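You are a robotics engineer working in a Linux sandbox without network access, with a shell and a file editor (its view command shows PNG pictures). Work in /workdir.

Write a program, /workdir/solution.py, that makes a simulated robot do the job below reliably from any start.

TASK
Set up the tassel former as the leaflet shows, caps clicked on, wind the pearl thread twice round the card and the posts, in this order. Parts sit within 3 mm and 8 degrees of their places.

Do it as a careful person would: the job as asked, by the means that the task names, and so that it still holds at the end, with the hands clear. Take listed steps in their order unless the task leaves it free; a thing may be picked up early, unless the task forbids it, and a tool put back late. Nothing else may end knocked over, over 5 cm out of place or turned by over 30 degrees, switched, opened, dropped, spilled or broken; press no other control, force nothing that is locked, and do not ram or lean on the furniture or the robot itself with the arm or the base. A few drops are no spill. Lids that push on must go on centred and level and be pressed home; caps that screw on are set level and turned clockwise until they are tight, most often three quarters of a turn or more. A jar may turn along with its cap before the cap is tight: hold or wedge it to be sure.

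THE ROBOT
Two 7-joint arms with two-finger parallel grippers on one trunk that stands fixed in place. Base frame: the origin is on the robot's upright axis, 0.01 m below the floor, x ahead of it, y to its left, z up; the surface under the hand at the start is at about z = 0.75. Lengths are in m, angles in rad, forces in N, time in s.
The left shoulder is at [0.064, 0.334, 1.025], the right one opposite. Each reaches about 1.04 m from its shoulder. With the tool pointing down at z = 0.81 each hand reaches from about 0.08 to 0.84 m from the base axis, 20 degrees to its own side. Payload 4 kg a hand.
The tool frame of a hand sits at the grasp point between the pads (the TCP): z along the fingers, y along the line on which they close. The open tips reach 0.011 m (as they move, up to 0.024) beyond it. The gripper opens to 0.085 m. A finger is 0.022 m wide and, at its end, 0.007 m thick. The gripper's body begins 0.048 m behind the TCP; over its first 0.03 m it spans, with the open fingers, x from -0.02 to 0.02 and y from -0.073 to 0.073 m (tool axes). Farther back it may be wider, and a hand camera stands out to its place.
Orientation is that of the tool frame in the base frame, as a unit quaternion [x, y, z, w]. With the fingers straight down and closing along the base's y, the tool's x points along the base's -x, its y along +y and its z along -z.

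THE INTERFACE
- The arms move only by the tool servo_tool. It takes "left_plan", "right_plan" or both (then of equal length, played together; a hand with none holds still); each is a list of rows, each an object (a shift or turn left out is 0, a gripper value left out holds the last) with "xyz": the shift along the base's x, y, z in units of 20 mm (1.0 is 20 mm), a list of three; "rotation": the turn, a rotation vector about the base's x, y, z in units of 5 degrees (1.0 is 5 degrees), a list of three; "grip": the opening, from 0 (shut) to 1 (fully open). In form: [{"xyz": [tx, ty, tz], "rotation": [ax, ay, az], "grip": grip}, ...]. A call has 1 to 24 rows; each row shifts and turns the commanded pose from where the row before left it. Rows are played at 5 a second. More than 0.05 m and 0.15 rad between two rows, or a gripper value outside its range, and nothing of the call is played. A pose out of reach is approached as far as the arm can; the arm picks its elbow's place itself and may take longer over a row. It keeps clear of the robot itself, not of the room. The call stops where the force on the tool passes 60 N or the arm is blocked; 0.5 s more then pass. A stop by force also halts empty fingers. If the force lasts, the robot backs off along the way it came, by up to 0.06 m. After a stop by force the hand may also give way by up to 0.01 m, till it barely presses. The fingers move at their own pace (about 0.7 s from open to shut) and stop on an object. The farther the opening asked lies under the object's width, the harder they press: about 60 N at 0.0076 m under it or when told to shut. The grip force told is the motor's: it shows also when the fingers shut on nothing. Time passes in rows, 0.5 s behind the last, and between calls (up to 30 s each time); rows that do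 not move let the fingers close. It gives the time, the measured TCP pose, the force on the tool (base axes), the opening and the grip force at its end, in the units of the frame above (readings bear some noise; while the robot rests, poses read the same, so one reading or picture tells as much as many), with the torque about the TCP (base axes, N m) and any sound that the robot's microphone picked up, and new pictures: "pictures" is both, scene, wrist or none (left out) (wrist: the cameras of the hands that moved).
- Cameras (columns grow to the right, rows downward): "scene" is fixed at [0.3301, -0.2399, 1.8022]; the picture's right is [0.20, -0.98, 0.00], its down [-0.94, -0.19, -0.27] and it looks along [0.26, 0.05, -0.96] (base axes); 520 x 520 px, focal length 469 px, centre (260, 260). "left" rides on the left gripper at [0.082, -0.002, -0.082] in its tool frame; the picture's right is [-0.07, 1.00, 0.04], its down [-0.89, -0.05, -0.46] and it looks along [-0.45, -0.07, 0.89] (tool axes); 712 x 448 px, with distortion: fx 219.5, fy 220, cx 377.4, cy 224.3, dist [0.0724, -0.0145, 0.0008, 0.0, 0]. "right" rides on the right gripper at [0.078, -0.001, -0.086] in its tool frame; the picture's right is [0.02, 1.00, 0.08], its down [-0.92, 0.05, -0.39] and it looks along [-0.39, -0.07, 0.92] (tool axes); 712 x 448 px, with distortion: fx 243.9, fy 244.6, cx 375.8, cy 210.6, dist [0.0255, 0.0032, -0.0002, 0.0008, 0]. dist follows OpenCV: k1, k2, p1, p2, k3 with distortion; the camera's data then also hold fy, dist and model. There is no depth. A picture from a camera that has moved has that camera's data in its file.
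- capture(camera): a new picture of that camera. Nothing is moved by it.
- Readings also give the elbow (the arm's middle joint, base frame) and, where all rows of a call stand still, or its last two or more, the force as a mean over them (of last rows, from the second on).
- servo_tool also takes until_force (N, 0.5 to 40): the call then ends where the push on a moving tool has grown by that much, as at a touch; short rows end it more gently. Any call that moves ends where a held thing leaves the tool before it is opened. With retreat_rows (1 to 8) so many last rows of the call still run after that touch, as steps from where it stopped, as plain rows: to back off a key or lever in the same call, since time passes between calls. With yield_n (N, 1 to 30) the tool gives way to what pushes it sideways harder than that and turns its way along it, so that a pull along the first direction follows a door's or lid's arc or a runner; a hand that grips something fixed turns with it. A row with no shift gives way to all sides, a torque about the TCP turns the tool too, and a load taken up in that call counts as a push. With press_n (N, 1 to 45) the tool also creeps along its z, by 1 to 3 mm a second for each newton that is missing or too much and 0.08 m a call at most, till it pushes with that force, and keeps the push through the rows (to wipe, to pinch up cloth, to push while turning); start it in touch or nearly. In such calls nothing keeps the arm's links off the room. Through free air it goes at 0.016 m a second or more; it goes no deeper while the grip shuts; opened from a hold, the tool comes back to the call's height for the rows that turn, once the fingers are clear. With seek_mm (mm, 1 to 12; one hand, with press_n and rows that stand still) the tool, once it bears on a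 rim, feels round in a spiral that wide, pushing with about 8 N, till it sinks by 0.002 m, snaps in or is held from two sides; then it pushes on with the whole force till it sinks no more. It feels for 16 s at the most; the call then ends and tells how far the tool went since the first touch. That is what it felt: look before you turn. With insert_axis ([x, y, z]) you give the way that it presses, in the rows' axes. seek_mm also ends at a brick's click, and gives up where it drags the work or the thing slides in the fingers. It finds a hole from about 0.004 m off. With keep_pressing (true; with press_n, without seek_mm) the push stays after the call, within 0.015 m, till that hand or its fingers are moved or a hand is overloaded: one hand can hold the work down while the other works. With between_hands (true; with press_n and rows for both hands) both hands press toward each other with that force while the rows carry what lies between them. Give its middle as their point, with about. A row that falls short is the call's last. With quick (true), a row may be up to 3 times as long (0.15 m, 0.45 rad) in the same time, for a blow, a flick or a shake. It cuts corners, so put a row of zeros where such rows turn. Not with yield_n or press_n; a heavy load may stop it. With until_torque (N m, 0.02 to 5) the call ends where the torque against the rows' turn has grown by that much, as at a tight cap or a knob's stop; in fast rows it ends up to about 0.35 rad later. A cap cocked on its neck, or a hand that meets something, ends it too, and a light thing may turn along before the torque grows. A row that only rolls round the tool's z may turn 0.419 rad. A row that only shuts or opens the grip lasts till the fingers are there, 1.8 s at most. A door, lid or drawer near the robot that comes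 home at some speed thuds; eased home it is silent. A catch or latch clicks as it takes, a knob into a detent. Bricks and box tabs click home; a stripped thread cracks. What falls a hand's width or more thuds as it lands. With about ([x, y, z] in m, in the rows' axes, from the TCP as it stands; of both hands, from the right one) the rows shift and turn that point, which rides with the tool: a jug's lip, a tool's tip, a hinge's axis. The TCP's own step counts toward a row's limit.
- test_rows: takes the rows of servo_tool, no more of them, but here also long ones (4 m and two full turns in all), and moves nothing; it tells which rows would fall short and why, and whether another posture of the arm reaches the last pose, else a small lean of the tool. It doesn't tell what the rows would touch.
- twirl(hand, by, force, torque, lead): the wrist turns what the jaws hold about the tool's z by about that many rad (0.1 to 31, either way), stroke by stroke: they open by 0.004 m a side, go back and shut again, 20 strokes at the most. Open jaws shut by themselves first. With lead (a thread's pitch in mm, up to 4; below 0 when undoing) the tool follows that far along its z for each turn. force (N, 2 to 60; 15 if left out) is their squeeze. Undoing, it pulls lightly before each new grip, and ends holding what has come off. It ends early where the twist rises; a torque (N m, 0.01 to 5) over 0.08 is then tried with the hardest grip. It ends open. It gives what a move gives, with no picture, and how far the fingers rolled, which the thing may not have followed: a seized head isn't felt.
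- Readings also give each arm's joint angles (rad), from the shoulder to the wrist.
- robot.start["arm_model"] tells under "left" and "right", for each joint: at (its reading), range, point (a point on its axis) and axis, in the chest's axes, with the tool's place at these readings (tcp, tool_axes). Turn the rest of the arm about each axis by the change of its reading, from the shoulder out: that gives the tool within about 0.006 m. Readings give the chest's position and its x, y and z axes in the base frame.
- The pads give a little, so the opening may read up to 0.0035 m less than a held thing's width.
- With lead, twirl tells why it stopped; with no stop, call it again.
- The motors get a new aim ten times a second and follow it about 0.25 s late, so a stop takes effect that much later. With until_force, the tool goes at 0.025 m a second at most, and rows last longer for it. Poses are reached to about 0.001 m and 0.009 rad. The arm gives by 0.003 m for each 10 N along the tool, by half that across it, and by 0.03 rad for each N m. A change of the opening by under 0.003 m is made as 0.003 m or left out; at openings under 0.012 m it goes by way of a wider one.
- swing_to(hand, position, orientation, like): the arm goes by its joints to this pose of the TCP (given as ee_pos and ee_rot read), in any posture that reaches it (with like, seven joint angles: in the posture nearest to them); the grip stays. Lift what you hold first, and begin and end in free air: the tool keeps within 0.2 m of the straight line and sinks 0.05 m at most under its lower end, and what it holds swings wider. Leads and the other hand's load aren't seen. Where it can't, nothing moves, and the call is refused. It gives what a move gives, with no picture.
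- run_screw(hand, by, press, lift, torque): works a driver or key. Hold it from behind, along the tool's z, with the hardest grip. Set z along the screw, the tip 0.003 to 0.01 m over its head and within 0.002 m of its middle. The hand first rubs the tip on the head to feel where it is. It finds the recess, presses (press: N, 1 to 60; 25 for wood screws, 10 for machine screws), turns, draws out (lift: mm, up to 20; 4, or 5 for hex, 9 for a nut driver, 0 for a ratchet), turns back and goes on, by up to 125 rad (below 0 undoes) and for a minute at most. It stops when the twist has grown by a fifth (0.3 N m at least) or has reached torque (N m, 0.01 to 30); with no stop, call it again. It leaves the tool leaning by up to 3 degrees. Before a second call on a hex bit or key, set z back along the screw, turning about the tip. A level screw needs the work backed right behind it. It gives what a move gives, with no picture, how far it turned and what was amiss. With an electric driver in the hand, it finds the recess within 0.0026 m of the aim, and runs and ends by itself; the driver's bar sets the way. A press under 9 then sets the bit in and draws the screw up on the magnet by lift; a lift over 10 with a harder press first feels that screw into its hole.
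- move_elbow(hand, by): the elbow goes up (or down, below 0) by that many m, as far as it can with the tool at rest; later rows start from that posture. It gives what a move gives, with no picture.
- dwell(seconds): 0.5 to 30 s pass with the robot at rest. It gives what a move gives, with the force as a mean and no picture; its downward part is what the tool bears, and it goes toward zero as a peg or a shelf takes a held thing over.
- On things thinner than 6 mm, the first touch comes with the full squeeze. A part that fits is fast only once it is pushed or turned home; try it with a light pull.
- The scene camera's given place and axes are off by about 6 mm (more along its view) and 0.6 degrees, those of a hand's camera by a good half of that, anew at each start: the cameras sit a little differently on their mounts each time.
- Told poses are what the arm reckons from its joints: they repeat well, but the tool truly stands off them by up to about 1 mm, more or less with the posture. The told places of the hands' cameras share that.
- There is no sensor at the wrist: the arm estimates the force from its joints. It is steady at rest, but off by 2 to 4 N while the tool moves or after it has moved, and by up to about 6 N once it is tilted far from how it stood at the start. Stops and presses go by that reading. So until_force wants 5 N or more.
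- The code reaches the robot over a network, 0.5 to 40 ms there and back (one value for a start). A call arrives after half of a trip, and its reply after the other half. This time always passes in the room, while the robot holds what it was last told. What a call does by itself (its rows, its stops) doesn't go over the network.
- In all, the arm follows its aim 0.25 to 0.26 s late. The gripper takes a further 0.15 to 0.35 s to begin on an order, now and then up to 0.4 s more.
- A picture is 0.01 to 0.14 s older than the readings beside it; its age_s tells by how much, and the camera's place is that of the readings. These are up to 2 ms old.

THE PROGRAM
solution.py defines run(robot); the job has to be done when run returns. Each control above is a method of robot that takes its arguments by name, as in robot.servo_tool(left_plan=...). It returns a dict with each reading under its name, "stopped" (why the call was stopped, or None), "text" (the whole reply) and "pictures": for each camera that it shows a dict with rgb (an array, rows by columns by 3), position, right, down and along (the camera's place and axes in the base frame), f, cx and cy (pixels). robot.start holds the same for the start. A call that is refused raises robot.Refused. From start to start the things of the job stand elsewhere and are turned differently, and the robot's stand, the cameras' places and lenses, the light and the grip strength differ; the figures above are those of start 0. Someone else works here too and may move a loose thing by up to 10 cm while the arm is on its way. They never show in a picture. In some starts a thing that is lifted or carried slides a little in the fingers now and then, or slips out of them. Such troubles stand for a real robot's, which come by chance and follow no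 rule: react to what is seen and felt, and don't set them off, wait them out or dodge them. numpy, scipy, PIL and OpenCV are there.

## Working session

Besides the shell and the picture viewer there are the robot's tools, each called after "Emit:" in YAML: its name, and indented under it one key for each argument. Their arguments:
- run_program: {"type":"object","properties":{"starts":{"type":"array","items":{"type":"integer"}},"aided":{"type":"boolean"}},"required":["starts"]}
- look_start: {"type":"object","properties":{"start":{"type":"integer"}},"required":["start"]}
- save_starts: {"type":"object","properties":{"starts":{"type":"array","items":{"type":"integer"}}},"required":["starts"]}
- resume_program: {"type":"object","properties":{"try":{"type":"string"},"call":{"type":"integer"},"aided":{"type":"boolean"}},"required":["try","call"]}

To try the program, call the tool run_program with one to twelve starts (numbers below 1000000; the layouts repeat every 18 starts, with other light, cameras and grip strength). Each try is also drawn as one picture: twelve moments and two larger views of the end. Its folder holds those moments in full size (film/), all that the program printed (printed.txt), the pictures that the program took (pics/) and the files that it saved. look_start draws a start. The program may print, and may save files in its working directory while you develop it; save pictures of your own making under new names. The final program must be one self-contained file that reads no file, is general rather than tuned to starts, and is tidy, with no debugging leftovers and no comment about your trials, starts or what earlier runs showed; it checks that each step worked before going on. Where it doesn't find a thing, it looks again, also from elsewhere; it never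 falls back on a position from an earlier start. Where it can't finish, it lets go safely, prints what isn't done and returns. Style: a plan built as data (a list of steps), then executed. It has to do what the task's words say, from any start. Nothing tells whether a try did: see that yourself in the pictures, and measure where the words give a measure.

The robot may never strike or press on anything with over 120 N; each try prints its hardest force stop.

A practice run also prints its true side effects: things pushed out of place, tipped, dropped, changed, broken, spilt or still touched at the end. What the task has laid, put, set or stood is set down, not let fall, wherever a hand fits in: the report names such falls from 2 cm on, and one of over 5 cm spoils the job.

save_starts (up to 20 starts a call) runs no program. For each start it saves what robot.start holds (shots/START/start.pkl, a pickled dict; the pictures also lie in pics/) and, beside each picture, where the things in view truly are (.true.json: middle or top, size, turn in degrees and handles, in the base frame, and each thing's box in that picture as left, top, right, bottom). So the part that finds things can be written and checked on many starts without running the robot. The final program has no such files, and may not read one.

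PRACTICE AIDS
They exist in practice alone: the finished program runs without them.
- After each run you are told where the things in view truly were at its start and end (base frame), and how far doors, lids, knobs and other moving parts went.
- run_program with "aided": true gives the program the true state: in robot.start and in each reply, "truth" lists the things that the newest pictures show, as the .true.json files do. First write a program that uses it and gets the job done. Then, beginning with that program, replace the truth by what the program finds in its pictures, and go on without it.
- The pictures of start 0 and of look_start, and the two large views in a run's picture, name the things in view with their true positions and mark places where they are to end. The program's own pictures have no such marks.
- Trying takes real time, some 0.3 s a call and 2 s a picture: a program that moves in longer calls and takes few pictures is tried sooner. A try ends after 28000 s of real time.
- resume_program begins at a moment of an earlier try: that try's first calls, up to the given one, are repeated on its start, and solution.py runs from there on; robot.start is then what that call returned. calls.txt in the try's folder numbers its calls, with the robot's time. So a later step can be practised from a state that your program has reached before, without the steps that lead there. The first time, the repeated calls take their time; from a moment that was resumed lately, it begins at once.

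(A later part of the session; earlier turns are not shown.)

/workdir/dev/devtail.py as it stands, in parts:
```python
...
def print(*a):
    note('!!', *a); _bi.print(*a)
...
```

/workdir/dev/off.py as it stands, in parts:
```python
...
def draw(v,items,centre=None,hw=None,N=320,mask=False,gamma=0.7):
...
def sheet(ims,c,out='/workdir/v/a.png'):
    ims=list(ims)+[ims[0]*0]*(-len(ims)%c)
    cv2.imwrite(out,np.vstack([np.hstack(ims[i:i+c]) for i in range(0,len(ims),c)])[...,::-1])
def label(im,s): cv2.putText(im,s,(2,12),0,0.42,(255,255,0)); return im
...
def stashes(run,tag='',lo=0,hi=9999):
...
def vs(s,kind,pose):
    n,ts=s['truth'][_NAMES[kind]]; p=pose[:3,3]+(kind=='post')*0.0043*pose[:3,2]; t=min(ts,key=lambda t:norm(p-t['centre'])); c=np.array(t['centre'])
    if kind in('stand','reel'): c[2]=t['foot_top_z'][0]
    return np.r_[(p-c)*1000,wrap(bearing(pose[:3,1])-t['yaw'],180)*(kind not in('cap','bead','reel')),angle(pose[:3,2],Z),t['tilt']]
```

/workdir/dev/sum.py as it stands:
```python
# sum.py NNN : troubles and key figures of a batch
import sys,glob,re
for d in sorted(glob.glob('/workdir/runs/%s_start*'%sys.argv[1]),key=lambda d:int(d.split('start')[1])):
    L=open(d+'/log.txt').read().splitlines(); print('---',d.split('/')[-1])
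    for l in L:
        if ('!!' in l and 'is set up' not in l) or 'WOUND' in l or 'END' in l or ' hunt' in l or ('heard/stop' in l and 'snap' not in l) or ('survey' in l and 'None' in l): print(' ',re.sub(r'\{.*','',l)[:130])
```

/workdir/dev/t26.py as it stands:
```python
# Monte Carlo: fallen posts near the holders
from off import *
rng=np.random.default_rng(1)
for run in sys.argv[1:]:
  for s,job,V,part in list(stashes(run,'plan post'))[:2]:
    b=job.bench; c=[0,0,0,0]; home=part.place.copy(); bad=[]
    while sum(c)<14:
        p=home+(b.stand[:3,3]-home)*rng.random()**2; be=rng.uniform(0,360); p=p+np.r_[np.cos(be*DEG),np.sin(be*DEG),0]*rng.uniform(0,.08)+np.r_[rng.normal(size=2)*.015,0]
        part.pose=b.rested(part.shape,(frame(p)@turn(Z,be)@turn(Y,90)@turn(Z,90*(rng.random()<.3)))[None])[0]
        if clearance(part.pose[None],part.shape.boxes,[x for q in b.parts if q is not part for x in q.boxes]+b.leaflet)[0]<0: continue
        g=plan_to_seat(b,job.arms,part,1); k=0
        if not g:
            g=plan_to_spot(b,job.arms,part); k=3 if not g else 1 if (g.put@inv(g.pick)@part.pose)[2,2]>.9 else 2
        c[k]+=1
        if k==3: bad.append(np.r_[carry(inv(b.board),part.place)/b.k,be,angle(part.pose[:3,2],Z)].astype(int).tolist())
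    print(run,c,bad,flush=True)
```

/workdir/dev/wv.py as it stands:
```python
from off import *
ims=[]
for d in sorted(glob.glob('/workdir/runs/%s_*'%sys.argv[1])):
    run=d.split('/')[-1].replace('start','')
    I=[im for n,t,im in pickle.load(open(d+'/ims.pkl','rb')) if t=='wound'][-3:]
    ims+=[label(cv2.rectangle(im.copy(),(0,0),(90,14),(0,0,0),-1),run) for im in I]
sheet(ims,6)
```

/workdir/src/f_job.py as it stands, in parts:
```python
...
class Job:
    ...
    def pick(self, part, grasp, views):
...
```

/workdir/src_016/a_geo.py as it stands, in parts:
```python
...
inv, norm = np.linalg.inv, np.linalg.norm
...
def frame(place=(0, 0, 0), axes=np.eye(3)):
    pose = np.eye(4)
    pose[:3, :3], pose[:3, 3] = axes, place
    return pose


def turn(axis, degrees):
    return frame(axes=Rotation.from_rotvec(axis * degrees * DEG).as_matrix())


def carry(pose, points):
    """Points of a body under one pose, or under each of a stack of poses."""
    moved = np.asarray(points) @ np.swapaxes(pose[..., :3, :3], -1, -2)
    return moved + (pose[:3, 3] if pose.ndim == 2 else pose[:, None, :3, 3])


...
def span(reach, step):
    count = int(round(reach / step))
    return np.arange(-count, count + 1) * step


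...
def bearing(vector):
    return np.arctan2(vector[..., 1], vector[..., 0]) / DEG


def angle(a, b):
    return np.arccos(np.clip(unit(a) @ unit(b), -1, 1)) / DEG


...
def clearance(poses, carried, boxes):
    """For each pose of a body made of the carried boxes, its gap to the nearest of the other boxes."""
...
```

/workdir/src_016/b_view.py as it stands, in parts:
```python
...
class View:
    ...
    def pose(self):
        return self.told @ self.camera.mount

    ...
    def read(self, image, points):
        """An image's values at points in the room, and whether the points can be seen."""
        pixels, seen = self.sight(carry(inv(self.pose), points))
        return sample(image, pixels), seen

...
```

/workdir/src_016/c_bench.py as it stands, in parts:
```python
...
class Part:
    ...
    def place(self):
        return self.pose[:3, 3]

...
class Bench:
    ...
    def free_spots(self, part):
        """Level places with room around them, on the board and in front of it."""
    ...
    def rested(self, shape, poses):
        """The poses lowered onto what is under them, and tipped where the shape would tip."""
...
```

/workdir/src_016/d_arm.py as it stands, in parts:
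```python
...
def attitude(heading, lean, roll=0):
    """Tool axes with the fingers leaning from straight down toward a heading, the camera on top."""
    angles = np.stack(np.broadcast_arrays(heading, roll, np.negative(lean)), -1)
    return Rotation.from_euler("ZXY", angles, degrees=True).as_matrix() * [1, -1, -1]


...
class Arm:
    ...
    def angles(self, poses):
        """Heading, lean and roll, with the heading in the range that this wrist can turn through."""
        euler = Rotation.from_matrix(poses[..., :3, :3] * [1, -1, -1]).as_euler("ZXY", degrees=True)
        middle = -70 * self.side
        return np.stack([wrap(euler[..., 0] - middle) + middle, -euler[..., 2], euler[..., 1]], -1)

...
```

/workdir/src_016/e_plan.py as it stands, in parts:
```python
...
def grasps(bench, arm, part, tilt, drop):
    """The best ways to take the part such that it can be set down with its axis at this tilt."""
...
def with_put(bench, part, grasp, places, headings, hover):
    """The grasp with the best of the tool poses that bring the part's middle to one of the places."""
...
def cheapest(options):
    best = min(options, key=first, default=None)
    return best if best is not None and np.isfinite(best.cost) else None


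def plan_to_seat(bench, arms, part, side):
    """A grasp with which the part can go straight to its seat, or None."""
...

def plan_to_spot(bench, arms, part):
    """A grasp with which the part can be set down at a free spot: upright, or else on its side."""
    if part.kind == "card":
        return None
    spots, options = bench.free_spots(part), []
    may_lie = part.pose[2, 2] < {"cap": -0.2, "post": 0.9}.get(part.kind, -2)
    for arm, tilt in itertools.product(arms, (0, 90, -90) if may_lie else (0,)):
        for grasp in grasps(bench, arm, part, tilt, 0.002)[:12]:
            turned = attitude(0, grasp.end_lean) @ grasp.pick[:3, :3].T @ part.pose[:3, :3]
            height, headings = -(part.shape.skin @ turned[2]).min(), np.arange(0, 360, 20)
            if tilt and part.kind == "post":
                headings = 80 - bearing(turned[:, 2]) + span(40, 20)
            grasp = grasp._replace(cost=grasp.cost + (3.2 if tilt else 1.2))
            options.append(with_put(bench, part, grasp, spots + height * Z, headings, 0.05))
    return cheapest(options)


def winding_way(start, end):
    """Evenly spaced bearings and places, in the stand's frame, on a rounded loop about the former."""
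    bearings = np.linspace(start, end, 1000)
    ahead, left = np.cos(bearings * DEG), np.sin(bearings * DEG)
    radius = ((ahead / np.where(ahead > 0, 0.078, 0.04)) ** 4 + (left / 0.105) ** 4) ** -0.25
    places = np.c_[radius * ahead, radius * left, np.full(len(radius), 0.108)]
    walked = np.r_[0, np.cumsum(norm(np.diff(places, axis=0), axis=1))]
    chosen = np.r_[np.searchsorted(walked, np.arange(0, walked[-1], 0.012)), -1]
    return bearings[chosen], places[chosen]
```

```bash
cd /workdir; cat src/d_arm.py
```

```text
# ---------------------------------------------------------------- the arms

WRIST_TO_TCP, UPPER_ARM, FOREARM, STRETCH = 0.3095, 0.421, 0.3144, 0.7275
# How far the elbow may stand out to the side, in degrees about the line from shoulder to wrist.
SWIVELS = np.arange(10, 105, 0.5)
# The joint angles that are used: clear of the joints' ends, and of a straight shoulder, elbow or wrist.
JOINT_RANGES = np.array([(-2.8, 2.8), (0.25, 2), (-2.8, 2.8), (0.28, 2.42), (-0.7, 2.75), (0.55, 1.92), (-2.85, 2.85)])
FULLY_OPEN = 0.085


class Trouble(Exception):
    """Something did not go as planned; the step may be tried again."""


def attitude(heading, lean, roll=0):
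    """Tool axes with the fingers leaning from straight down toward a heading, the camera on top."""
    angles = np.stack(np.broadcast_arrays(heading, roll, np.negative(lean)), -1)
    return Rotation.from_euler("ZXY", angles, degrees=True).as_matrix() * [1, -1, -1]


def raised(pose, height):
    return frame(height * Z) @ pose


class Arm:
    """One arm with its gripper and camera, and the part that it holds."""

    def __init__(self, robot, reading, name):
        self.robot, self.reading, self.name = robot, reading, name
        self.side, self.offset = 1 if name == "left" else -1, np.zeros(3)
        upright, level = reading["arm_model"][name]["point"][:2]
        self.shoulder = reading["chest position"] + np.r_[upright[:2], level[2]] @ reading["chest axes"]
        picture = reading["pictures"][name]
        self.camera, self.eye = Camera(picture), carry(inv(self.pose), picture["position"])
        self.other = self.part = self.hold = self.width = self.origin = None
        self.clicked = False

    def call(self, control, **arguments):
        try:
            reply = getattr(self.robot, control)(**arguments)
        except self.robot.Refused as refusal:
            raise Trouble(f"{control} was refused: {refusal}") from None
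        self.reading.update(reply)
        self.clicked |= any(sound in str(reply.get("heard")) for sound in ("snap", "click"))
        return reply

    def correct(self, offset):
        """From now on, take the arm to stand off its told place by this much."""
        self.offset, self.shoulder = self.offset + offset, self.shoulder + offset

    def read(self, what):
        return np.array(self.reading[f"{self.name}_{what}"], float)

    @property
    def pose(self):
        return frame(self.read("ee_pos") + self.offset, Rotation.from_quat(self.read("ee_rot")).as_matrix())

    @property
    def gap(self):
        return float(self.read("finger_gap"))

    @property
    def holding(self):
        return self.part is not None and self.gap > max(0.4 * self.width, self.width - 0.0033)

    def boxes(self, gap=None):
        return gripper_boxes(self.gap if gap is None else gap, self.eye)

    def placed(self, pose=None):
        return [((self.pose if pose is None else pose) @ local, half) for local, half in self.boxes()]

    def angles(self, poses):
        """Heading, lean and roll, with the heading in the range that this wrist can turn through."""
        euler = Rotation.from_matrix(poses[..., :3, :3] * [1, -1, -1]).as_euler("ZXY", degrees=True)
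        middle = -70 * self.side
        return np.stack([wrap(euler[..., 0] - middle) + middle, -euler[..., 2], euler[..., 1]], -1)

    def postures(self, poses, swivels):
        """The joint angles and the elbow's place for each tool pose and each swivel."""
        wrist = (poses[:, :3, 3] - WRIST_TO_TCP * poses[:, :3, 2] - self.shoulder)[:, None]
        reach = np.clip(norm(wrist, axis=-1, keepdims=True), 0.2, UPPER_ARM + FOREARM - 1e-4)
        line, out = unit(wrist), unit(np.cross(Z, wrist))
        along = (UPPER_ARM ** 2 - FOREARM ** 2 + reach ** 2) / (2 * reach)
        swivels = np.reshape(swivels, (-1, 1)) * DEG
        across = np.cross(line, out) * np.cos(swivels) + self.side * out * np.sin(swivels)
        elbow = along * line + np.sqrt(UPPER_ARM ** 2 - along ** 2) * across
        hinge = np.cross(across, line)
        upper, fore = (np.stack([np.cross(hinge, link), hinge, link], -1)
                       for link in (unit(elbow), unit(reach * line - elbow)))
        hand = np.swapaxes(fore, -1, -2) @ poses[:, None, :3, :3] * [-1, -1, 1]

        def ball(axes, first_sign):
            return [first_sign * np.arctan2(axes[..., 1, 2], axes[..., 0, 2]), np.arccos(axes[..., 2, 2].clip(-1, 1)),
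                    self.side * np.arctan2(axes[..., 2, 1], -axes[..., 2, 0])]

        bend = np.arccos((upper[..., 2] * fore[..., 2]).sum(-1))
        return np.stack(ball(upper, -self.side) + [bend] + ball(hand, self.side), -1), self.shoulder + elbow

    @property
    def swivel(self):
        return SWIVELS[norm(self.postures(self.pose[None], SWIVELS)[1][0] - self.read("elbow"), axis=1).argmin()]

    def eased(self, poses, hold=None, part=None):
        """The poses, leaned by a few degrees about the held part's foot where the arm is too short for them."""
        hold, part = (hold, part) if part else (self.hold, self.part)
        pivots = (poses @ hold)[:, :3, 3] + part.shape.skin[:, 2].min() * Z if part else poses[:, :3, 3]
        home, back = self.shoulder - pivots, poses[:, :3, 3] - WRIST_TO_TCP * poses[:, :3, 2] - pivots
        a, b = norm(home, axis=1), norm(back, axis=1)
        now, widest = np.arccos(np.clip([(home * back).sum(1), (a * a + b * b - STRETCH ** 2) / 2] / a / b, -1, 1))
        turns = unit(np.cross(back, home)) * np.clip(now - widest, 0, 4.5 * DEG)[:, None]
        levers = poses[:, :3, 3] - pivots
        return nudged(poses, np.c_[Rotation.from_rotvec(turns).apply(levers) - levers, turns])

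    def comfort(self, poses, swivels):
        """For each tool pose and each swivel, the least margin to any limit and how awkward it is."""
        joints, elbow = self.postures(poses, swivels)
        wrist = (poses[:, :3, 3] - WRIST_TO_TCP * poses[:, :3, 2])[:, None] + 0 * elbow
        over_table = [elbow[..., 2] - WORK_HEIGHT - 0.16, wrist[..., 2] - WORK_HEIGHT - 0.1]
        under_shelf = [np.maximum(1.28 - joint[..., 2], 0.5 - joint[..., 0]) for joint in (elbow, wrist)]
        margins = np.concatenate([joints - JOINT_RANGES[:, 0], JOINT_RANGES[:, 1] - joints,
                                  8 * np.stack(over_table + under_shelf + [wrist[..., 0] - 0.18], -1)], -1)
        return margins.min(-1), (np.maximum(1 - margins / 0.45, 0) ** 2).sum(-1) + ((swivels - 55) / 80) ** 2

    def strain(self, poses, slack=0.0):
        """How awkward each tool pose is for this arm (inf: out of reach)."""
        margin, cost = self.comfort(poses, np.arange(20, 100, 15))
        heading = self.angles(poses)[:, 0] * -self.side
        fine = (margin > -slack) & (np.abs(heading[:, None] - 70) < 165)
        return np.where(fine, cost, np.inf).min(1) + ((heading - 30) / 150) ** 2

    def prepare(self, poses, may_move=True):
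        """Move the elbow so that the arm gets as far along the poses as it can; tells how far to go.

        On its way the arm takes the postures that change its joints least, so the elbow drifts.
        """
        poses = np.array(poses)
        (joints, elbows), (margin, cost) = self.postures(poses, SWIVELS), self.comfort(poses, SWIVELS)
        now = SWIVELS.searchsorted(self.swivel)
        fine = margin > min(-0.08, margin[0, now] - 0.02)
        fine[1:, [0, -1]] = False
        track = [[now] + [start for start in range(10, len(SWIVELS), 15)
                          if may_move and fine[0, min(start, now):max(start, now) + 1].all()]]
        for before, after in zip(joints, joints[1:]):
            track.append(norm(after - before[track[-1], None], axis=-1).argmin(1))
        visited = np.arange(len(poses))[:, None], np.array(track)
        counts = fine[visited].cumprod(0).sum(0) - 1
        bother = (visited[1][0] != now) * (0.3 if len(poses) > 8 else 10)
        best = np.lexsort((cost[visited].mean(0) / 2 + cost[visited][-1] + bother, -counts))[0]
        if counts[best] < 1:
            raise Trouble(f"the {self.name} arm has no posture for its way")
        if best:
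            by = elbows[0, track[0][best], 2] - self.read("elbow")[2]
            self.call("move_elbow", hand=self.name, by=float(np.clip(by, -0.4, 0.4)))
            return len(poses) if self.twisted else self.prepare(poses, may_move=False)
        return counts[0] if counts[0] == len(poses) - 1 else max(1, 2 * counts[0] // 3)

    def aimed(self, eye, heading, lean):
        """The tool pose that puts the camera at this place."""
        axes = attitude(heading, lean)
        return frame(eye - axes @ self.eye, axes)

    def between(self, start, end, step, at_least=0):
        """Poses from start to end, close enough together to be rows."""
        a, b = self.angles(start), self.angles(end)
        count = int(max(norm(end[:3, 3] - start[:3, 3]) / step, norm(b - a) / 7, at_least)) + 1
        return [frame(place, attitude(*angles)) for place, angles in
                zip(np.linspace(start[:3, 3], end[:3, 3], count + 1)[1:], np.linspace(a, b, count + 1)[1:])]

    def move(self, legs, gap=None, **options):
        """Go through legs of (pose, step). Tells whether the tool touched something on the way."""
        way, poses = [self.pose], [self.pose]
        for pose, step in legs:
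            way += list(self.eased(np.array(self.between(way[-1], pose, step))))
        # A joint that is hurried lags, and the others make up for it, which throws the elbow off.
        haste = np.abs(wrap(np.diff(self.postures(np.array(way), [55, self.swivel])[0], axis=0) / DEG)).max((1, 2)) / 9
        for pose, count in zip(way[1:], haste):
            poses += self.between(poses[-1], pose, 0.045, min(count, 3))
        grip = {} if gap is None else {"grip": gap / FULLY_OPEN}
        while len(poses) > 1:
            count = 24 if options or len(poses) < 7 or self.twisted else min(24, self.prepare(poses))
            rows = [{"xyz": ((b - a)[:3, 3] / 0.02).tolist(),
                     "rotation": (Rotation.from_matrix((b @ inv(a))[:3, :3]).as_rotvec() / DEG / 5).tolist(), **grip}
                    for a, b in zip(poses[:count], poses[1:])]
            reply, poses = self.call("servo_tool", **{f"{self.name}_plan": rows}, **options), poses[count:]
            if self.part is not None and not self.holding:
                raise Trouble(f"the {self.part.kind} slipped out of the fingers")
            if reply["stopped"] or any("out of reach" in key for key in reply):
                if "until_force" in options:
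                    return True
                raise Trouble(f"the {self.name} arm did not get where it should")
        return False

    def go(self, pose, step=0.02, **options):
        return self.move([(pose, step)], **options)

    def grip(self, gap):
        self.call("servo_tool", **{f"{self.name}_plan": [{"grip": float(np.clip(gap / FULLY_OPEN, 0, 1))}]})

    def swing(self, pose):
        self.call("swing_to", hand=self.name, position=pose[:3, 3].tolist(),
                  orientation=Rotation.from_matrix(pose[:3, :3]).as_quat().tolist(),
                  like=self.postures(pose[None], 55)[0][0, 0].tolist())

    @property
    def twisted(self):
        """Whether the arm is in none of the postures that are planned with."""
        return norm(self.postures(self.pose[None], SWIVELS)[0][0] - self.read("joint angles"), axis=1).min() > 1

    def look(self):
        picture = self.call("capture", camera=self.name)["pictures"][self.name]
        picture = dict(picture, position=picture["position"] + self.offset)
        return View(self.camera, picture, self.placed() + self.other.placed(), self.pose, self.gap)
```

View /workdir/runs/018_start50/film.png

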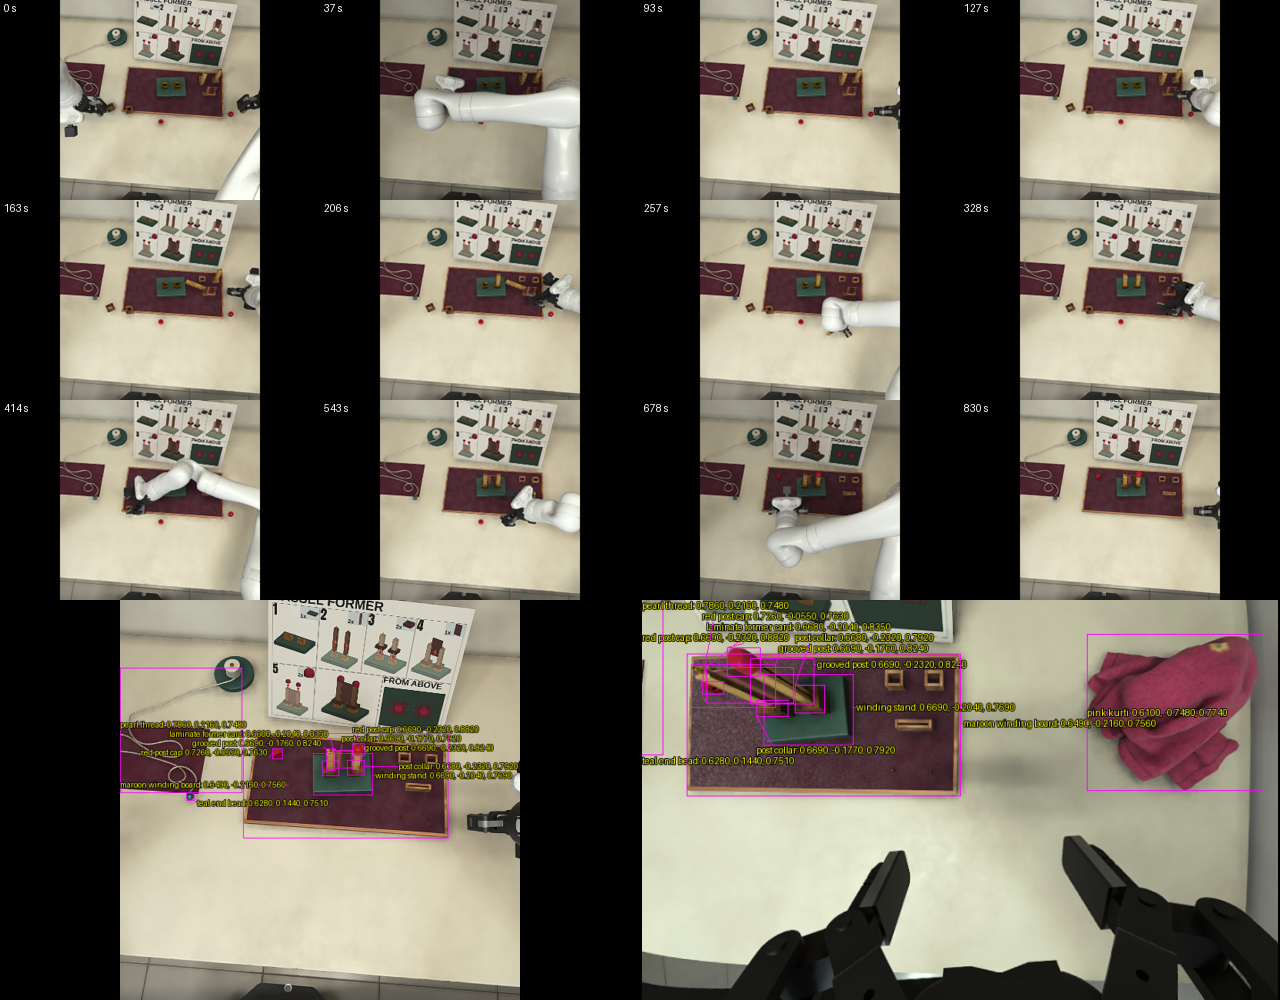

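```bash
cd /workdir/dev; cat > t60.py <<'E'
from off import *
ims=[]
for run in sys.argv[1:]:
  for s,job,V,part in stashes(run,'plan cap',0,310):
    b=job.bench
    print(run,s['n'],part.place.round(3),'tilt %.0f to %.0f'%(angle(part.pose[:3,2],Z),bearing(part.pose[:3,2])),carry(inv(b.stand),part.place)*1000,vs(s,part.kind,part.pose))
    print('   truth',[(t['centre'],t['tilt']) for t in s['truth']['red post cap'][1]], s['truth']['red post cap'][0])
    g=plan_to_seat(b,job.arms,part,1); print(' seat',g and (g.cost,g.arm.name,g.arm.angles(g.pick),g.end_lean))
    if not g:
        g=plan_to_spot(b,job.arms,part); print(' spot',g and (g.cost,g.arm.name,g.arm.angles(g.pick),g.end_lean,g.arm.angles(g.put),g.put[:3,3]), [[len(grasps(b,a,part,t,.002)) for a in job.arms] for t in (0,90,-90)])
    ims.append(label(draw(V[0],[(part.shape,part.pose)],part.place,.06,330),f'{run} {s["n"]}'))
    ims.append(label(draw(V[1],[],part.place,.12,330),f'{run} {s["n"]}'))
sheet(ims[:12],4)
E
python3 t60.py 018_50 017_26; grep -n "def free_spots" -A22 ../src/c_bench.py; grep -n "def obstacles" -A25 ../src/c_bench.py; grep -n "POSTURES" -A10 ../src/c_bench.py | head -30
```

```text
018_50 223 [ 0.51 -0.15  0.75] tilt 161 to -19 [-164.25   51.92   -0.23] [  1.32  -0.35   0.04  -0.   161.28 180.  ]
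   truth [([0.531, -0.463, 0.751], 0), ([0.504, -0.152, 0.751], 180)] 223
 seat None
 spot (np.float64(5.1095301425954585), 'right', array([ -4.49, -15.  ,  -4.77]), np.float64(56.87679613824676), array([ 0.  , 56.88,  0.  ]), array([ 0.62, -0.05,  0.77])) [[0, 0], [24, 24], [24, 24]]
018_50 242 [ 0.53 -0.46  0.75] tilt 1 to 89 [-136.92 -259.02   -0.88] [ 0.29 -0.41 -0.62 -0.    0.71  0.  ]
   truth [([0.531, -0.463, 0.751], 0), ([0.649, -0.051, 0.761], 161)] 242
 seat (np.float64(1.102836192658206), 'right', array([59.7 , 15.  , -0.35]), np.float64(15.619510044104914))
018_50 274 [ 0.65 -0.05  0.76] tilt 157 to -38 [-20.76 152.    10.33] [  0.01  -1.65   0.6    0.   156.78 161.  ]
   truth [([0.669, -0.232, 0.882], 0), ([0.649, -0.051, 0.761], 161)] 274
 seat None
 spot (np.float64(4.988422569992613), 'right', array([-38.12, -15.  ,  -0.  ]), np.float64(51.78030971619728), array([ 0.  , 51.78,  0.  ]), array([ 0.65, -0.06,  0.77])) [[0, 0], [24, 24], [24, 24]]
018_50 296 [ 0.72 -0.06  0.76] tilt 88 to 28 [ 55.5  150.28  11.06] [-0.79  0.12 -0.62  0.   87.91 90.  ]
   truth [([0.669, -0.232, 0.882], 0), ([0.726, -0.055, 0.763], 90)] 296
 seat None
 spot None [[0, 0], [24, 18], [24, 24]]
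018_50 308 [ 0.73 -0.06  0.76] tilt 87 to 25 [ 56.74 149.21  11.  ] [ 0.23 -0.51 -0.73  0.   86.95 90.  ]
   truth [([0.669, -0.232, 0.882], 0), ([0.726, -0.055, 0.763], 90)] 308
 seat None
 spot None [[0, 0], [24, 18], [24, 24]]
017_26 223 [ 0.53 -0.14  0.76] tilt 3 to 112 [-97.5   23.77   9.2 ] [-0.04  0.06 -0.72  0.    3.19  0.  ]
   truth [([0.526, -0.348, 0.765], 0), ([0.528, -0.141, 0.765], 0)] 223
 seat (np.float64(0.772483864209331), 'right', array([51.89, 15.  , -2.76]), np.float64(16.599818162841473))
017_26 245 [ 0.53 -0.35  0.76] tilt 1 to -131 [-111.36 -182.74    8.64] [ 0.48  0.41 -1.35 -0.    0.87  0.  ]
   truth [([0.529, -0.349, 0.765], 0), ([0.553, -0.11, 0.767], 90)] 245
 seat (np.float64(0.9970718869991038), 'right', array([48.54, 20.  ,  0.  ]), np.float64(19.134405545645848))
017_26 274 [ 0.55 -0.11  0.77] tilt 92 to -100 [-72.77  54.46  12.19] [-0.36  0.76  0.19  0.   92.19 90.  ]
   truth [([0.482, -0.357, 0.757], 90), ([0.553, -0.11, 0.767], 90)] 274
 seat None
 spot None [[0, 1], [0, 0], [0, 0]]
017_26 288 [ 0.55 -0.11  0.77] tilt 89 to -102 [-72.83  54.36  12.63] [-0.32  0.6   0.65  0.   88.9  90.  ]
   truth [([0.482, -0.357, 0.757], 90), ([0.553, -0.11, 0.767], 90)] 288
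 seat None
 spot (np.float64(7.243008548042958), 'left', array([-101.91,  -15.  ,   14.99]), np.float64(73.86124901506653), array([-100.  ,   73.86,    0.  ]), array([ 0.6 , -0.  ,  0.77])) [[0, 1], [0, 0], [0, 0]]
145:    def free_spots(self, part):
146-        """Level places with room around them, on the board and in front of it."""
147-        spots = carry(self.board, np.r_[lattice([-175, -215], span(200, 40), [-10]),
148-                                        lattice(span(60, 30), [140, 170], [0])] * self.k)
149-        spots = spots[spots[:, 1] < 0.08]
150-        if part.kind == "bead":
151-            middle = self.stand[:3, 3]
152-            spots = spots[np.argsort(-unit(spots - middle) @ (part.place - middle))[:8]]
153-        room = clearance(np.array([frame(spot) for spot in spots]), [(np.eye(4), 0.02 * Z)], self.obstacles(part))
154-        return spots[room >= min(0.07, room.max())]
155-
156-    def floor(self, points, wider=0):
157-        """The height of the table, the board, a holder or the stand under each point."""
158-        height = np.full(points.shape[:-1], self.table)
159-        for pose, half in self.ground(wider)[1:] + self.holders() + self.shapes["stand"].placed(self.stand):
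160-            over = (np.abs((points - pose[:3, 3]) @ pose[:3, :2]) < half[:2]).all(-1)
161-            height[over] = pose[2, 3] + half[2]
162-        return height
163-
164-    def rested(self, shape, poses):
165-        """The poses lowered onto what is under them, and tipped where the shape would tip."""
166-        spots = carry(poses, shape.skin)
167-        arms = spots - poses[:, None, :3, 3]
128:    def obstacles(self, but=None):
129-        """The solids, the room under the mounted caps, and the table right of the work, where other things lie."""
130-        eaves = [(pose @ frame(-0.04 * Z), half + [0.002, 0.002, 0.04]) for part in self.parts
131-                 if part.kind == "cap" and part.seat is not None and part is not but for pose, half in part.boxes]
132-        return self.solids(but) + eaves + [self.on_board((0, -OTHER_THINGS - 270, 70), (400, 270, 90))]
133-
134-    def ground(self, wider=0):
135-        """The table and the board as boxes, the board wider by some mm."""
136-        return [self.on_board((0, 0, -30), (900, 1200, 20)), self.on_board((0, 0, -5), (120 + wider, 240 + wider, 5))]
137-
138-    def put_stand(self, pose):
139-        """Take the stand, with what is mounted on it, to be at this pose."""
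140-        for part in self.parts:
141-            if part.seat is not None:
142-                part.pose = pose @ inv(self.stand) @ part.pose
143-        self.stand = pose
144-
145-    def free_spots(self, part):
146-        """Level places with room around them, on the board and in front of it."""
147-        spots = carry(self.board, np.r_[lattice([-175, -215], span(200, 40), [-10]),
148-                                        lattice(span(60, 30), [140, 170], [0])] * self.k)
149-        spots = spots[spots[:, 1] < 0.08]
150-        if part.kind == "bead":
151-            middle = self.stand[:3, 3]
152-            spots = spots[np.argsort(-unit(spots - middle) @ (part.place - middle))[:8]]
153-        room = clearance(np.array([frame(spot) for spot in spots]), [(np.eye(4), 0.02 * Z)], self.obstacles(part))
10:POSTURES = {
11-    "post": [(np.eye(4), 180), (turn(Y, 90), 360), (turn(X, 90), 360)],
12-    "collar": [(np.eye(4), 180), (turn(Y, 90), 180), (turn(X, 90), 180)],
13-    "card": [(np.eye(4), 180), (turn(Y, 90), 180)],
14-    "cap": [(np.eye(4), 1), (turn(Y, 90), 360), (turn(Y, 125), 360), (turn(Y, 155), 360), (turn(Y, 180), 1)],
15-    "bead": [(turn(Y, 90), 180)],
16-}
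17-FOUND, SURE = 0.3, 0.55
18-# How far right of the board's middle the things that are not of this job begin, in mm.
19-OTHER_THINGS = 430
20-
```

View /workdir/v/a.png

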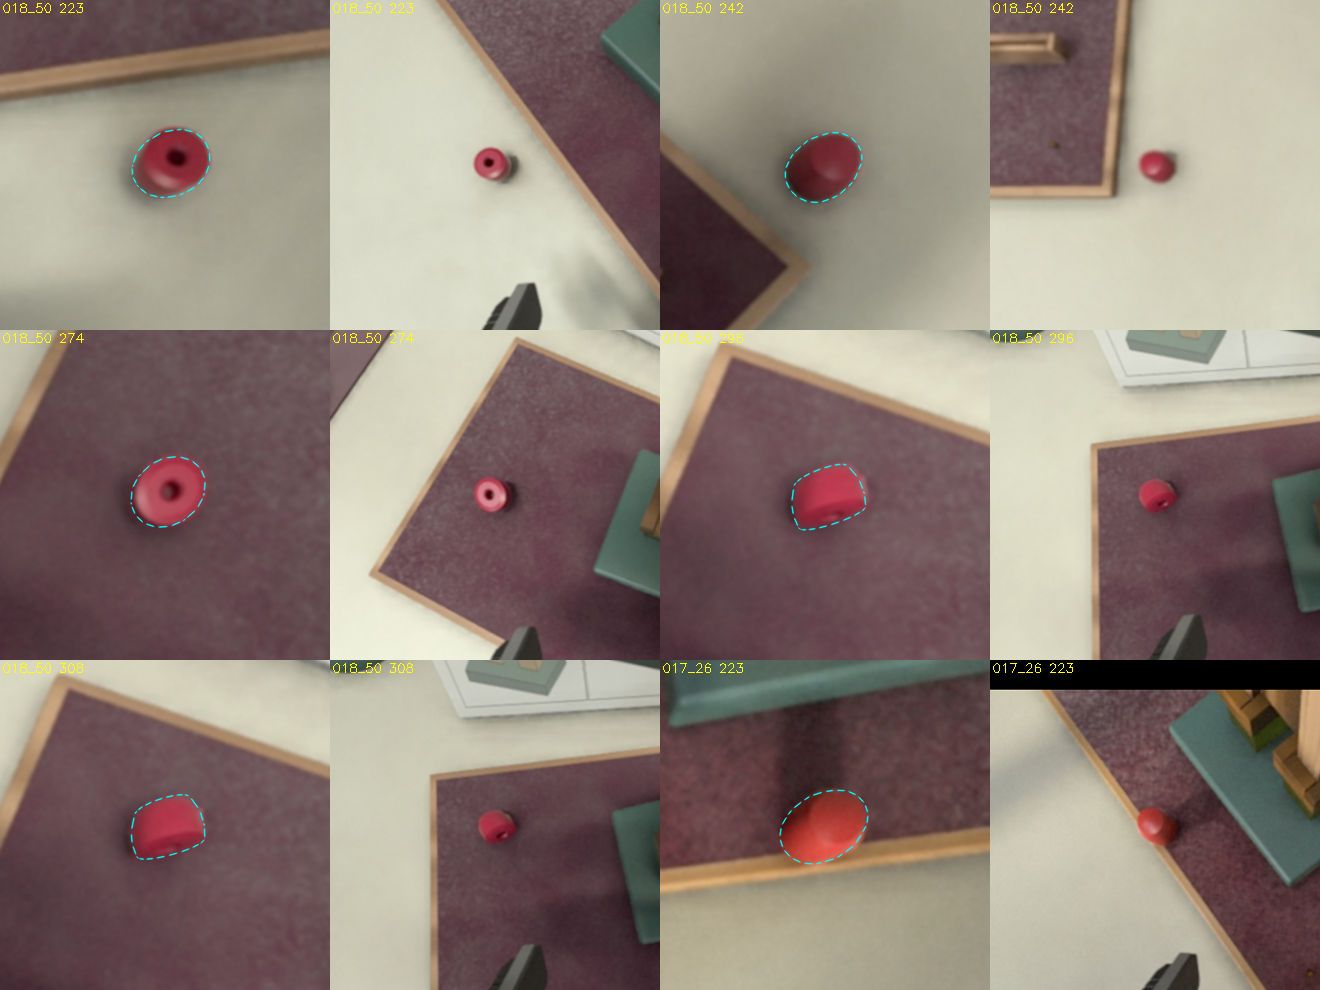

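```bash
cd /workdir/dev; cat > t61.py <<'E'
# Monte Carlo: chains of plans for caps / collars in any posture
from off import *
kind=sys.argv[1]; N=int(sys.argv[2]); rng=np.random.default_rng(2)
for run in sys.argv[3:]:
  for s,job,V,part in list(stashes(run,'plan '+kind))[-1:]:
    b=job.bench; res=[]; bad=[]; t0=time.time()
    while len(res)<N:
        loc=np.r_[rng.uniform(-260,125),rng.uniform(-330,330),0]; be=rng.uniform(0,360)
        tilt=rng.choice([90,90,90,160,180] if kind=='cap' else [90,90,90,0])
        part.pose=b.rested(part.shape,(frame(carry(b.board,loc*b.k))@turn(Z,be)@turn(Y,tilt)@turn(Z,90*(rng.random()<.5)))[None])[0]; part.misses=0
        if clearance(part.pose[None],part.shape.boxes,[x for q in b.parts if q is not part for x in q.boxes]+b.leaflet)[0]<0: continue
        first_=np.r_[loc[:2],be,angle(part.pose[:3,2],Z)].astype(int).tolist(); chain=[]
        for laid in range(6):
            g=direct=plan_to_seat(b,job.arms,part,1)
            if not direct or not (laid or part.upright): g=cheapest(filter(None,[direct,plan_to_spot(b,job.arms,part)]))
            if g is None: chain.append('X'); break
            chain.append('%s%.0f'%(g.arm.name[0],g.cost))
            if g is direct: break
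            part.pose=g.put@inv(g.pick)@part.pose
        else: chain.append('X')
        res.append('-'.join(chain))
        if 'X' in chain: bad.append((first_,res[-1]))
    print(run,b.stand[:3,3],'%.0fs'%(time.time()-t0),' '.join(res),'\n  BAD',bad,flush=True)
E
(python3 t61.py cap 30 018_50 017_26 > /tmp/o1.txt 2>&1 &) ; python3 t61.py collar 30 018_50 017_26; sleep 30; cat /tmp/o1.txt
```

```text
018_50 [ 0.67 -0.2   0.75] 14s r4-r1 X l4-l2 r4-r1 r6-l2 r3-r2 l5-l2 r4-r1 l4-r1 l5-l2 l4-l2 r2 l5-l2 l4-r2 l4-l2 l4-l2 l4-l2 l7-r2 l5-r2 r4-l2 l5-r2 r2 r4-r1 r2 r4-r1 X r4-r1 l4-l2 l5-r2 r4-l2 
  BAD [([20, -205, 19, 89], 'X'), ([57, 30, 285, 89], 'X')]
017_26 [ 0.63 -0.16  0.76] 15s r2 l4-r1 r5-l2 r3-r1 r1 r6-l2 r1 l5-r1 r4-r1 l5-r1 r3-r1 r2 r6-r1 r1 l5-r1 l4-l2 l5-r2 r4-l2 r3-r1 r5-l2 r5-l2 l7-r1 X r4-l2 X r5-l2 r2 r3-r1 r4-l2 r5-l2 
  BAD [([22, -291, 104, 89], 'X'), ([30, -89, 236, 89], 'X')]
018_50 [ 0.67 -0.2   0.75] 28s r5-r1 X X r5-r1 r6-r1 r6-r4-r1 l4-r1 X l4-r1 X l5-r1 r5-r4-r1 X l4-r1 l4-r1 l4-r1 l4-r1 r6-r1 r4-r1 r4-r1 l6-X l5-l5-r1 X l5-l5-r1 X X X l4-r1 X l5-r1 
  BAD [([20, -205, 19, 89], 'X'), ([-97, 87, 348, 89], 'X'), ([-61, 61, 310, 89], 'X'), ([-129, 15, 77, 97], 'X'), ([-216, -316, 299, 89], 'X'), ([90, 304, 21, 160], 'l6-X'), ([-2, 266, 312, 89], 'X'), ([-21, -75, 160, 89], 'X'), ([57, 30, 285, 89], 'X'), ([-27, 308, 15, 89], 'X'), ([-219, -327, 326, 89], 'X')]
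```

```bash
cd /workdir/dev; cat /tmp/o1.txt | tail -2; cat > t62.py <<'E'
from off import *
kind=sys.argv[1]
for run in sys.argv[2:]:
  for s,job,V,part in list(stashes(run,'plan '+kind))[-1:]:
    b=job.bench; print(run,b.stand[:3,3],list(range(0,360,30)))
    for spot in b.free_spots(part)[::3]:
        row=[]
        for be in range(0,360,30):
            part.pose=b.rested(part.shape,(frame(spot)@turn(Z,be)@turn(Y,90))[None])[0]; part.misses=0
            g=plan_to_spot(b,job.arms,part); row.append('  - ' if not g else '%s%3.1f'%(g.arm.name[0],g.cost))
        print(spot,' '.join(row),flush=True)
E
(python3 t62.py cap 017_26 > /tmp/o1.txt 2>&1 &) ; python3 t62.py cap 018_50; sleep 3; cat /tmp/o1.txt
```

```text
018_50 [ 0.67 -0.2   0.75] 28s r5-r1 X X r5-r1 r6-r1 r6-r4-r1 l4-r1 X l4-r1 X l5-r1 r5-r4-r1 X l4-r1 l4-r1 l4-r1 l4-r1 r6-r1 r4-r1 r4-r1 l6-X l5-l5-r1 X l5-l5-r1 X X X l4-r1 X l5-r1 
  BAD [([20, -205, 19, 89], 'X'), ([-97, 87, 348, 89], 'X'), ([-61, 61, 310, 89], 'X'), ([-129, 15, 77, 97], 'X'), ([-216, -316, 299, 89], 'X'), ([90, 304, 21, 160], 'l6-X'), ([-2, 266, 312, 89], 'X'), ([-21, -75, 160, 89], 'X'), ([57, 30, 285, 89], 'X'), ([-27, 308, 15, 89], 'X'), ([-219, -327, 326, 89], 'X')]
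018_50 [ 0.67 -0.2   0.75] [0, 30, 60, 90, 120, 150, 180, 210, 240, 270, 300, 330]
[ 0.46 -0.39  0.74] r4.3 r4.2 r4.2 r4.3 r4.8 l4.2 r5.9 r6.3   -  r4.8 r4.6 r4.4
[ 0.48 -0.27  0.74] r4.2 r4.1 r4.1 r4.2 r4.5 l4.1 l4.7 r6.0 r5.9 r4.8 r4.1 r4.3
[ 0.49 -0.16  0.74] r4.2 r4.1 l4.2 r4.3 r4.5 l4.2 l4.4 l4.3 l4.6 r4.4 r4.1 r4.3
[ 0.5  -0.05  0.74] l4.1 r4.2 l4.1 r4.3 r4.5 r4.8 l4.6 l4.4 l4.4 l4.3 l4.4 r4.3
[ 0.43 -0.34  0.74] r4.2 r4.2 r4.2 r4.3 r4.9 l4.9 l5.4 r6.5   -  r4.8 r4.5 r4.3
[ 0.44 -0.23  0.74] r4.1 r4.1 r4.1 r4.2 r4.5 l4.5 l5.1 l4.8   -  r3.9 r4.0 r4.2
[ 0.46 -0.12  0.74] r4.2 r4.1 l4.1 r4.3 r4.5 l4.7 l5.1 l4.5 l4.5 l4.5 r4.0 r4.3
[ 0.47 -0.01  0.74] l4.1 r4.2 l4.0 r4.4 r4.5 r4.8 l5.1 l4.7 l4.4 l4.3 l4.2 l4.1
[ 0.67 -0.06  0.75]   -    -    -  l4.2 r4.3 r4.1 l3.9 l4.2   -    -  r4.5   - 
017_26 [ 0.63 -0.16  0.75] [0, 30, 60, 90, 120, 150, 180, 210, 240, 270, 300, 330]
[ 0.47 -0.36  0.75] r4.1 r4.1 r4.1 r4.2 l4.5 l4.0 l4.8 r6.0 r4.7 r4.7 r4.4 r4.2
[ 0.47 -0.24  0.75] r4.5 r4.2 r4.0 r4.1 r4.3 l4.1 l4.5 l4.8 r5.2 r3.9 r3.9 r4.1
[ 0.46 -0.12  0.75] r4.2 r4.1 l4.0 r4.2 r4.3 l4.2 l4.4 l4.4 l4.4 l4.5 r3.9 r4.3
[ 0.46 -0.01  0.75] r4.0 r4.0 l3.9 r4.2 r4.3 r4.6 l4.5 l4.6 l4.4 l4.2 l4.1 l4.1
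[ 0.43 -0.32  0.75] r4.0 r4.0 r4.0 r4.2 l4.6 l4.5 l4.9 r6.4 r5.0 r4.4 r4.3 r4.2
[ 0.42 -0.2   0.75] r4.0 r4.0 r4.0 r4.1 r4.3 l4.4 l5.0 l4.7 l4.8 r4.0 r3.8 r4.1
[ 0.42 -0.09  0.75] r4.1 r4.0 l4.0 r4.2 r4.4 r4.7 l5.0 l4.7 l4.4 l4.3 r3.8 l4.1
4-r1 l4-r1 r4-r1 l5-r1 X r5-X r5-r4-r1 X r4-r1 l5-r5-r1 X r4-r1 r6-r7-r1 r4-r1 
  BAD [([23, 252, 40, 95], 'X'), ([59, 305, 5, 89], 'X'), ([-96, 105, 335, 89], 'X'), ([-11, -185, 338, 146], 'r5-X'), ([56, -28, 99, 89], 'X'), ([30, -89, 236, 89], 'X')]
```

```bash
cd /workdir; cp -r src src_018; cd dev; cat ed.py; grep -n "def upright" -B2 -A4 ../src/c_bench.py; python3 - <<'E'
import re
p='/workdir/src/e_plan.py'; s=open(p).read()
a=s.index('def plan_to_spot'); b=s.index('def winding_way')
new='''def plan_to_spot(bench, arms, part):
    """A grasp with which the part can be set down at a free spot: upright, or else on its side,
    near the robot and with its top to the left, from where it is easy to take again."""
    if part.kind == "card":
        return None
    spots, options = bench.free_spots(part), []
    for arm, tilt in itertools.product(arms, (0,) if part.upright else (0, 90, -90)):
        for grasp in grasps(bench, arm, part, tilt, 0.002)[:12]:
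            turned = attitude(0, grasp.end_lean) @ grasp.pick[:3, :3].T @ part.pose[:3, :3]
            places, headings, detour = spots - (part.shape.skin @ turned[2]).min() * Z, np.arange(0, 360, 20), 1.2
            if tilt:
                places, headings = places[np.argsort(places[:, 0])[:18]], 80 - bearing(turned[:, 2]) + span(40, 20)
                detour = 3.2 if part.kind == "post" else 6
            options.append(with_put(bench, part, grasp._replace(cost=grasp.cost + detour), places, headings, 0.05))
    return cheapest(options)


'''
open(p,'w').write(s[:a]+new+s[b:])
E
(python3 t61.py cap 30 018_50 017_26 > /tmp/o1.txt 2>&1 &) ; python3 t61.py collar 30 018_50 017_26; sleep 60; cat /tmp/o1.txt
```

```text
def sub(f,*pairs):
    f='/workdir/src/'+f; s=open(f).read()
    for a,b in zip(pairs[::2],pairs[1::2]):
        assert s.count(a)==1,(s.count(a),a)
        s=s.replace(a,b)
    open(f,'w').write(s)
def between(f,a,b,new):
    f='/workdir/src/'+f; s=open(f).read(); assert s.count(a)==1,(s.count(a),a); i=s.index(a); j=s.index(b,i+1) if b else len(s)
    open(f,'w').write(s[:i]+new+s[j:])
30-
31-    @property
32:    def upright(self):
33-        return self.pose[2, 2] > 0.9
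34-
35-    @property
36-    def boxes(self):
018_50 [ 0.67 -0.2   0.75] 28s r4-r1 X l4-l2 r4-r1 r6-l2 r3-r2 l5-l2 r4-r1 l4-r1 l5-l2 l4-l2 r2 l5-l2 l4-r2 l4-l2 l4-l2 l4-l2 l7-r2 l5-r2 r4-l2 l5-r2 r2 r4-r1 r2 r4-r1 X r4-r1 l4-l2 l5-r2 r4-l2 
  BAD [([20, -205, 19, 89], 'X'), ([57, 30, 285, 89], 'X')]
017_26 [ 0.63 -0.16  0.76] 30s r2 l4-r1 r5-l2 r3-r1 r1 r6-l2 r1 l5-r1 r4-r1 l5-r1 r3-r1 r2 r6-r1 r1 l5-r1 l4-l2 l5-r2 r4-l2 r3-r1 r5-l2 r5-l2 l7-r1 r8-r5-l2 r4-l2 r9-r5-l2 r5-l2 r2 r3-r1 r4-l2 r5-l2 
  BAD []
018_50 [ 0.67 -0.2   0.75] 66s r5-r1 X r6-r4-r1 r5-r1 r6-r1 r9-r4-r1 l4-r1 l8-r4-r1 l4-r1 r7-r4-r1 l5-r1 r8-r4-r1 r7-r4-r1 l4-r1 l4-r1 l4-r1 l4-r1 r6-r1 r4-r1 r4-r1 l9-r5-r1 l8-r4-r1 l7-r4-r1 l8-r4-r1 X X r6-r4-r1 l4-r1 r7-r4-r1 l5-r1 
  BAD [([20, -205, 19, 89], 'X'), ([-21, -75, 160, 89], 'X'), ([57, 30, 285, 89], 'X')]
```

```bash
cd /workdir/dev; sleep 20; tail -2 /tmp/o1.txt; python3 t26.py 018_50 018_29 018_113; python3 sum.py 018 | cut -c1-260
```

```text
017_26 [ 0.63 -0.16  0.75] 59s l8-r4-r1 r7-r4-r1 r4-r1 l5-r1 r8-r4-r1 r5-r1 l8-r4-r1 r7-r4-r1 r6-l4-r1 l4-r1 l8-r4-r1 l8-r4-r1 l7-l4-r1 l6-r1 l8-r4-r1 l5-r1 l4-r1 l4-r1 r4-r1 l5-r1 r6-l4-r1 r8-r4-r1 r8-r4-r1 X r4-r1 l8-r4-r1 r10-r4-r1 r4-r1 r9-l4-r1 r4-r1 
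  BAD [([56, -28, 99, 89], 'X')]
018_50 [5, 2, 6, 1] [[66, -21, 21, 41, 89]]
018_50 [5, 1, 8, 0] []
018_29 [2, 0, 9, 3] [[59, -49, 21, 23, 89], [96, -147, 18, 296, 100], [34, -84, 6, 194, 89]]
018_29 [3, 0, 10, 1] [[78, 11, 24, 48, 105]]
018_113 [2, 0, 12, 0] []
018_113 [5, 0, 7, 2] [[20, -93, 12, 155, 85], [21, -168, 15, 107, 81]]
--- 018_start2
  #73 !! TEST: fingers opened on purpose at [0.70 -0.24 0.88]
  #75 !! left post in its socket: the post slipped out of the fingers
  #88 hunt post [0.64 0.40 0.40 0.34 0.10 -0.10] <-0.9 -0.3 -0.5 y1 t68/68>
  #336  WOUND -813.1 [0.94 0.98] 2 
  #338 END clock 794.3 cpu 131.1 wall 1353.9
--- 018_start29
  #47 !! TEST: fingers opened on purpose at [0.76 -0.16 0.88]
  #49 !! right post in its socket: the post slipped out of the fingers
  #83 hunt post [0.68 0.48 0.46 0.33 0.16 0.12] <-0.1 0.0 -0.2 y-0 t90/90>
  #350  WOUND -842.2 [0.94 0.95] 2 
  #351 END clock 801.2 cpu 134.9 wall 1363.5
--- 018_start34
  #71 !! TEST: fingers opened on purpose at [0.71 -0.25 0.89]
  #73 !! left post in its socket: the post slipped out of the fingers
  #87 hunt post [0.47 0.45 0.44 0.34 0.22 0.18] <7.1 2.9 -1.4 y-0 t87/90>
  #351  WOUND -827.6 [0.89 0.94] 2 
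  #353 END clock 838.8 cpu 119.3 wall 1342.5
--- 018_start50
  #48 !! TEST: fingers opened on purpose at [0.67 -0.29 0.89]
  #50 !! right post in its socket: the post slipped out of the fingers
  #87 hunt post [1.08 0.74 0.75 0.60 0.16 0.06] <0.4 -1.5 -0.3 y0 t97/98>
  #277 !! cap clicked on the left post: the cap is no longer under the hand
  #296 !! cap clicked on the left post: the fingers cannot get at the cap
  #308 !! cap clicked on the left post: the fingers cannot get at the cap
  #320 !! cap clicked on the left post: the fingers cannot get at the cap
  #332 !! cap clicked on the left post: the fingers cannot get at the cap
  #344 !! cap clicked on the left post: the fingers cannot get at the cap
  #351 !! Not done: cap clicked on the left post; thread wound twice round the finished former
  #351 END clock 829.9 cpu 145.7 wall 1165.9
--- 018_start113
  #288  WOUND -819.1 [0.97 0.98] 2 
  #290 END clock 687.1 cpu 113.0 wall 1181.8
--- 018_start114
  #116 !! collar on the left post: the collar is no longer under the hand
  #304  WOUND -824.6 [1.01 1.03] 2 
  #305 END clock 731.4 cpu 112.6 wall 1175.1
--- 018_start115
  #282  WOUND -838.4 [1.04 1.01] 2 
  #283 END clock 672.8 cpu 112.2 wall 1154.6
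--- 018_start116
  #93    heard/stop thud stopped in row 11 (right hand): the held thing left the tool
  #93 !! collar on the right post: the collar slipped out of the fingers
  #135 hunt collar [0.81 0.71 0.33 0.25 0.14 0.11] <-0.6 0.0 -1.0 y-1 t1/0>
  #145    heard/stop None stopped in row 6 (right hand): the held thing left the tool;
  #145 !! collar on the left post: the collar slipped out of the fingers
  #156 hunt collar [0.80 0.69 0.29 0.28 0.18 0.16] <-0.3 0.1 -1.3 y-0 t0/0>
  #335  WOUND -831.8 [0.89 0.97] 2 
  #336 END clock 809.1 cpu 146.5 wall 1295.3
--- 018_start117
  #290  WOUND -836.1 [0.97 1.01] 2 
  #292 END clock 736.7 cpu 115.7 wall 1165.8
--- 018_start118
  #296  WOUND -812.2 [0.96 0.99] 2 
  #298 END clock 729.1 cpu 110.0 wall 1210.4
--- 018_start119
  #298  WOUND -845.2 [0.98 0.98] 2 
  #299 END clock 689.0 cpu 110.6 wall 1188.2
--- 018_start120
  #289  WOUND -836.0 [1.00 1.00] 2 
  #290 END clock 675.0 cpu 104.3 wall 1200.4
```

```bash
cd /workdir/dev; python3 wv.py 018; cat build.py
```

```text
import sys,glob
s=''.join(open(f).read() for f in sorted(glob.glob('/workdir/src/[a-z]_*.py')))
if 'final' in sys.argv: s=''.join(l for l in s.splitlines(True) if '#DEV' not in l)
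else:
    s+=open('/workdir/dev/devtail.py').read()
    for f in sys.argv[1:]: s+=open(f).read()
compile(s,'solution','exec'); open('/workdir/solution.py','w').write(s)
```

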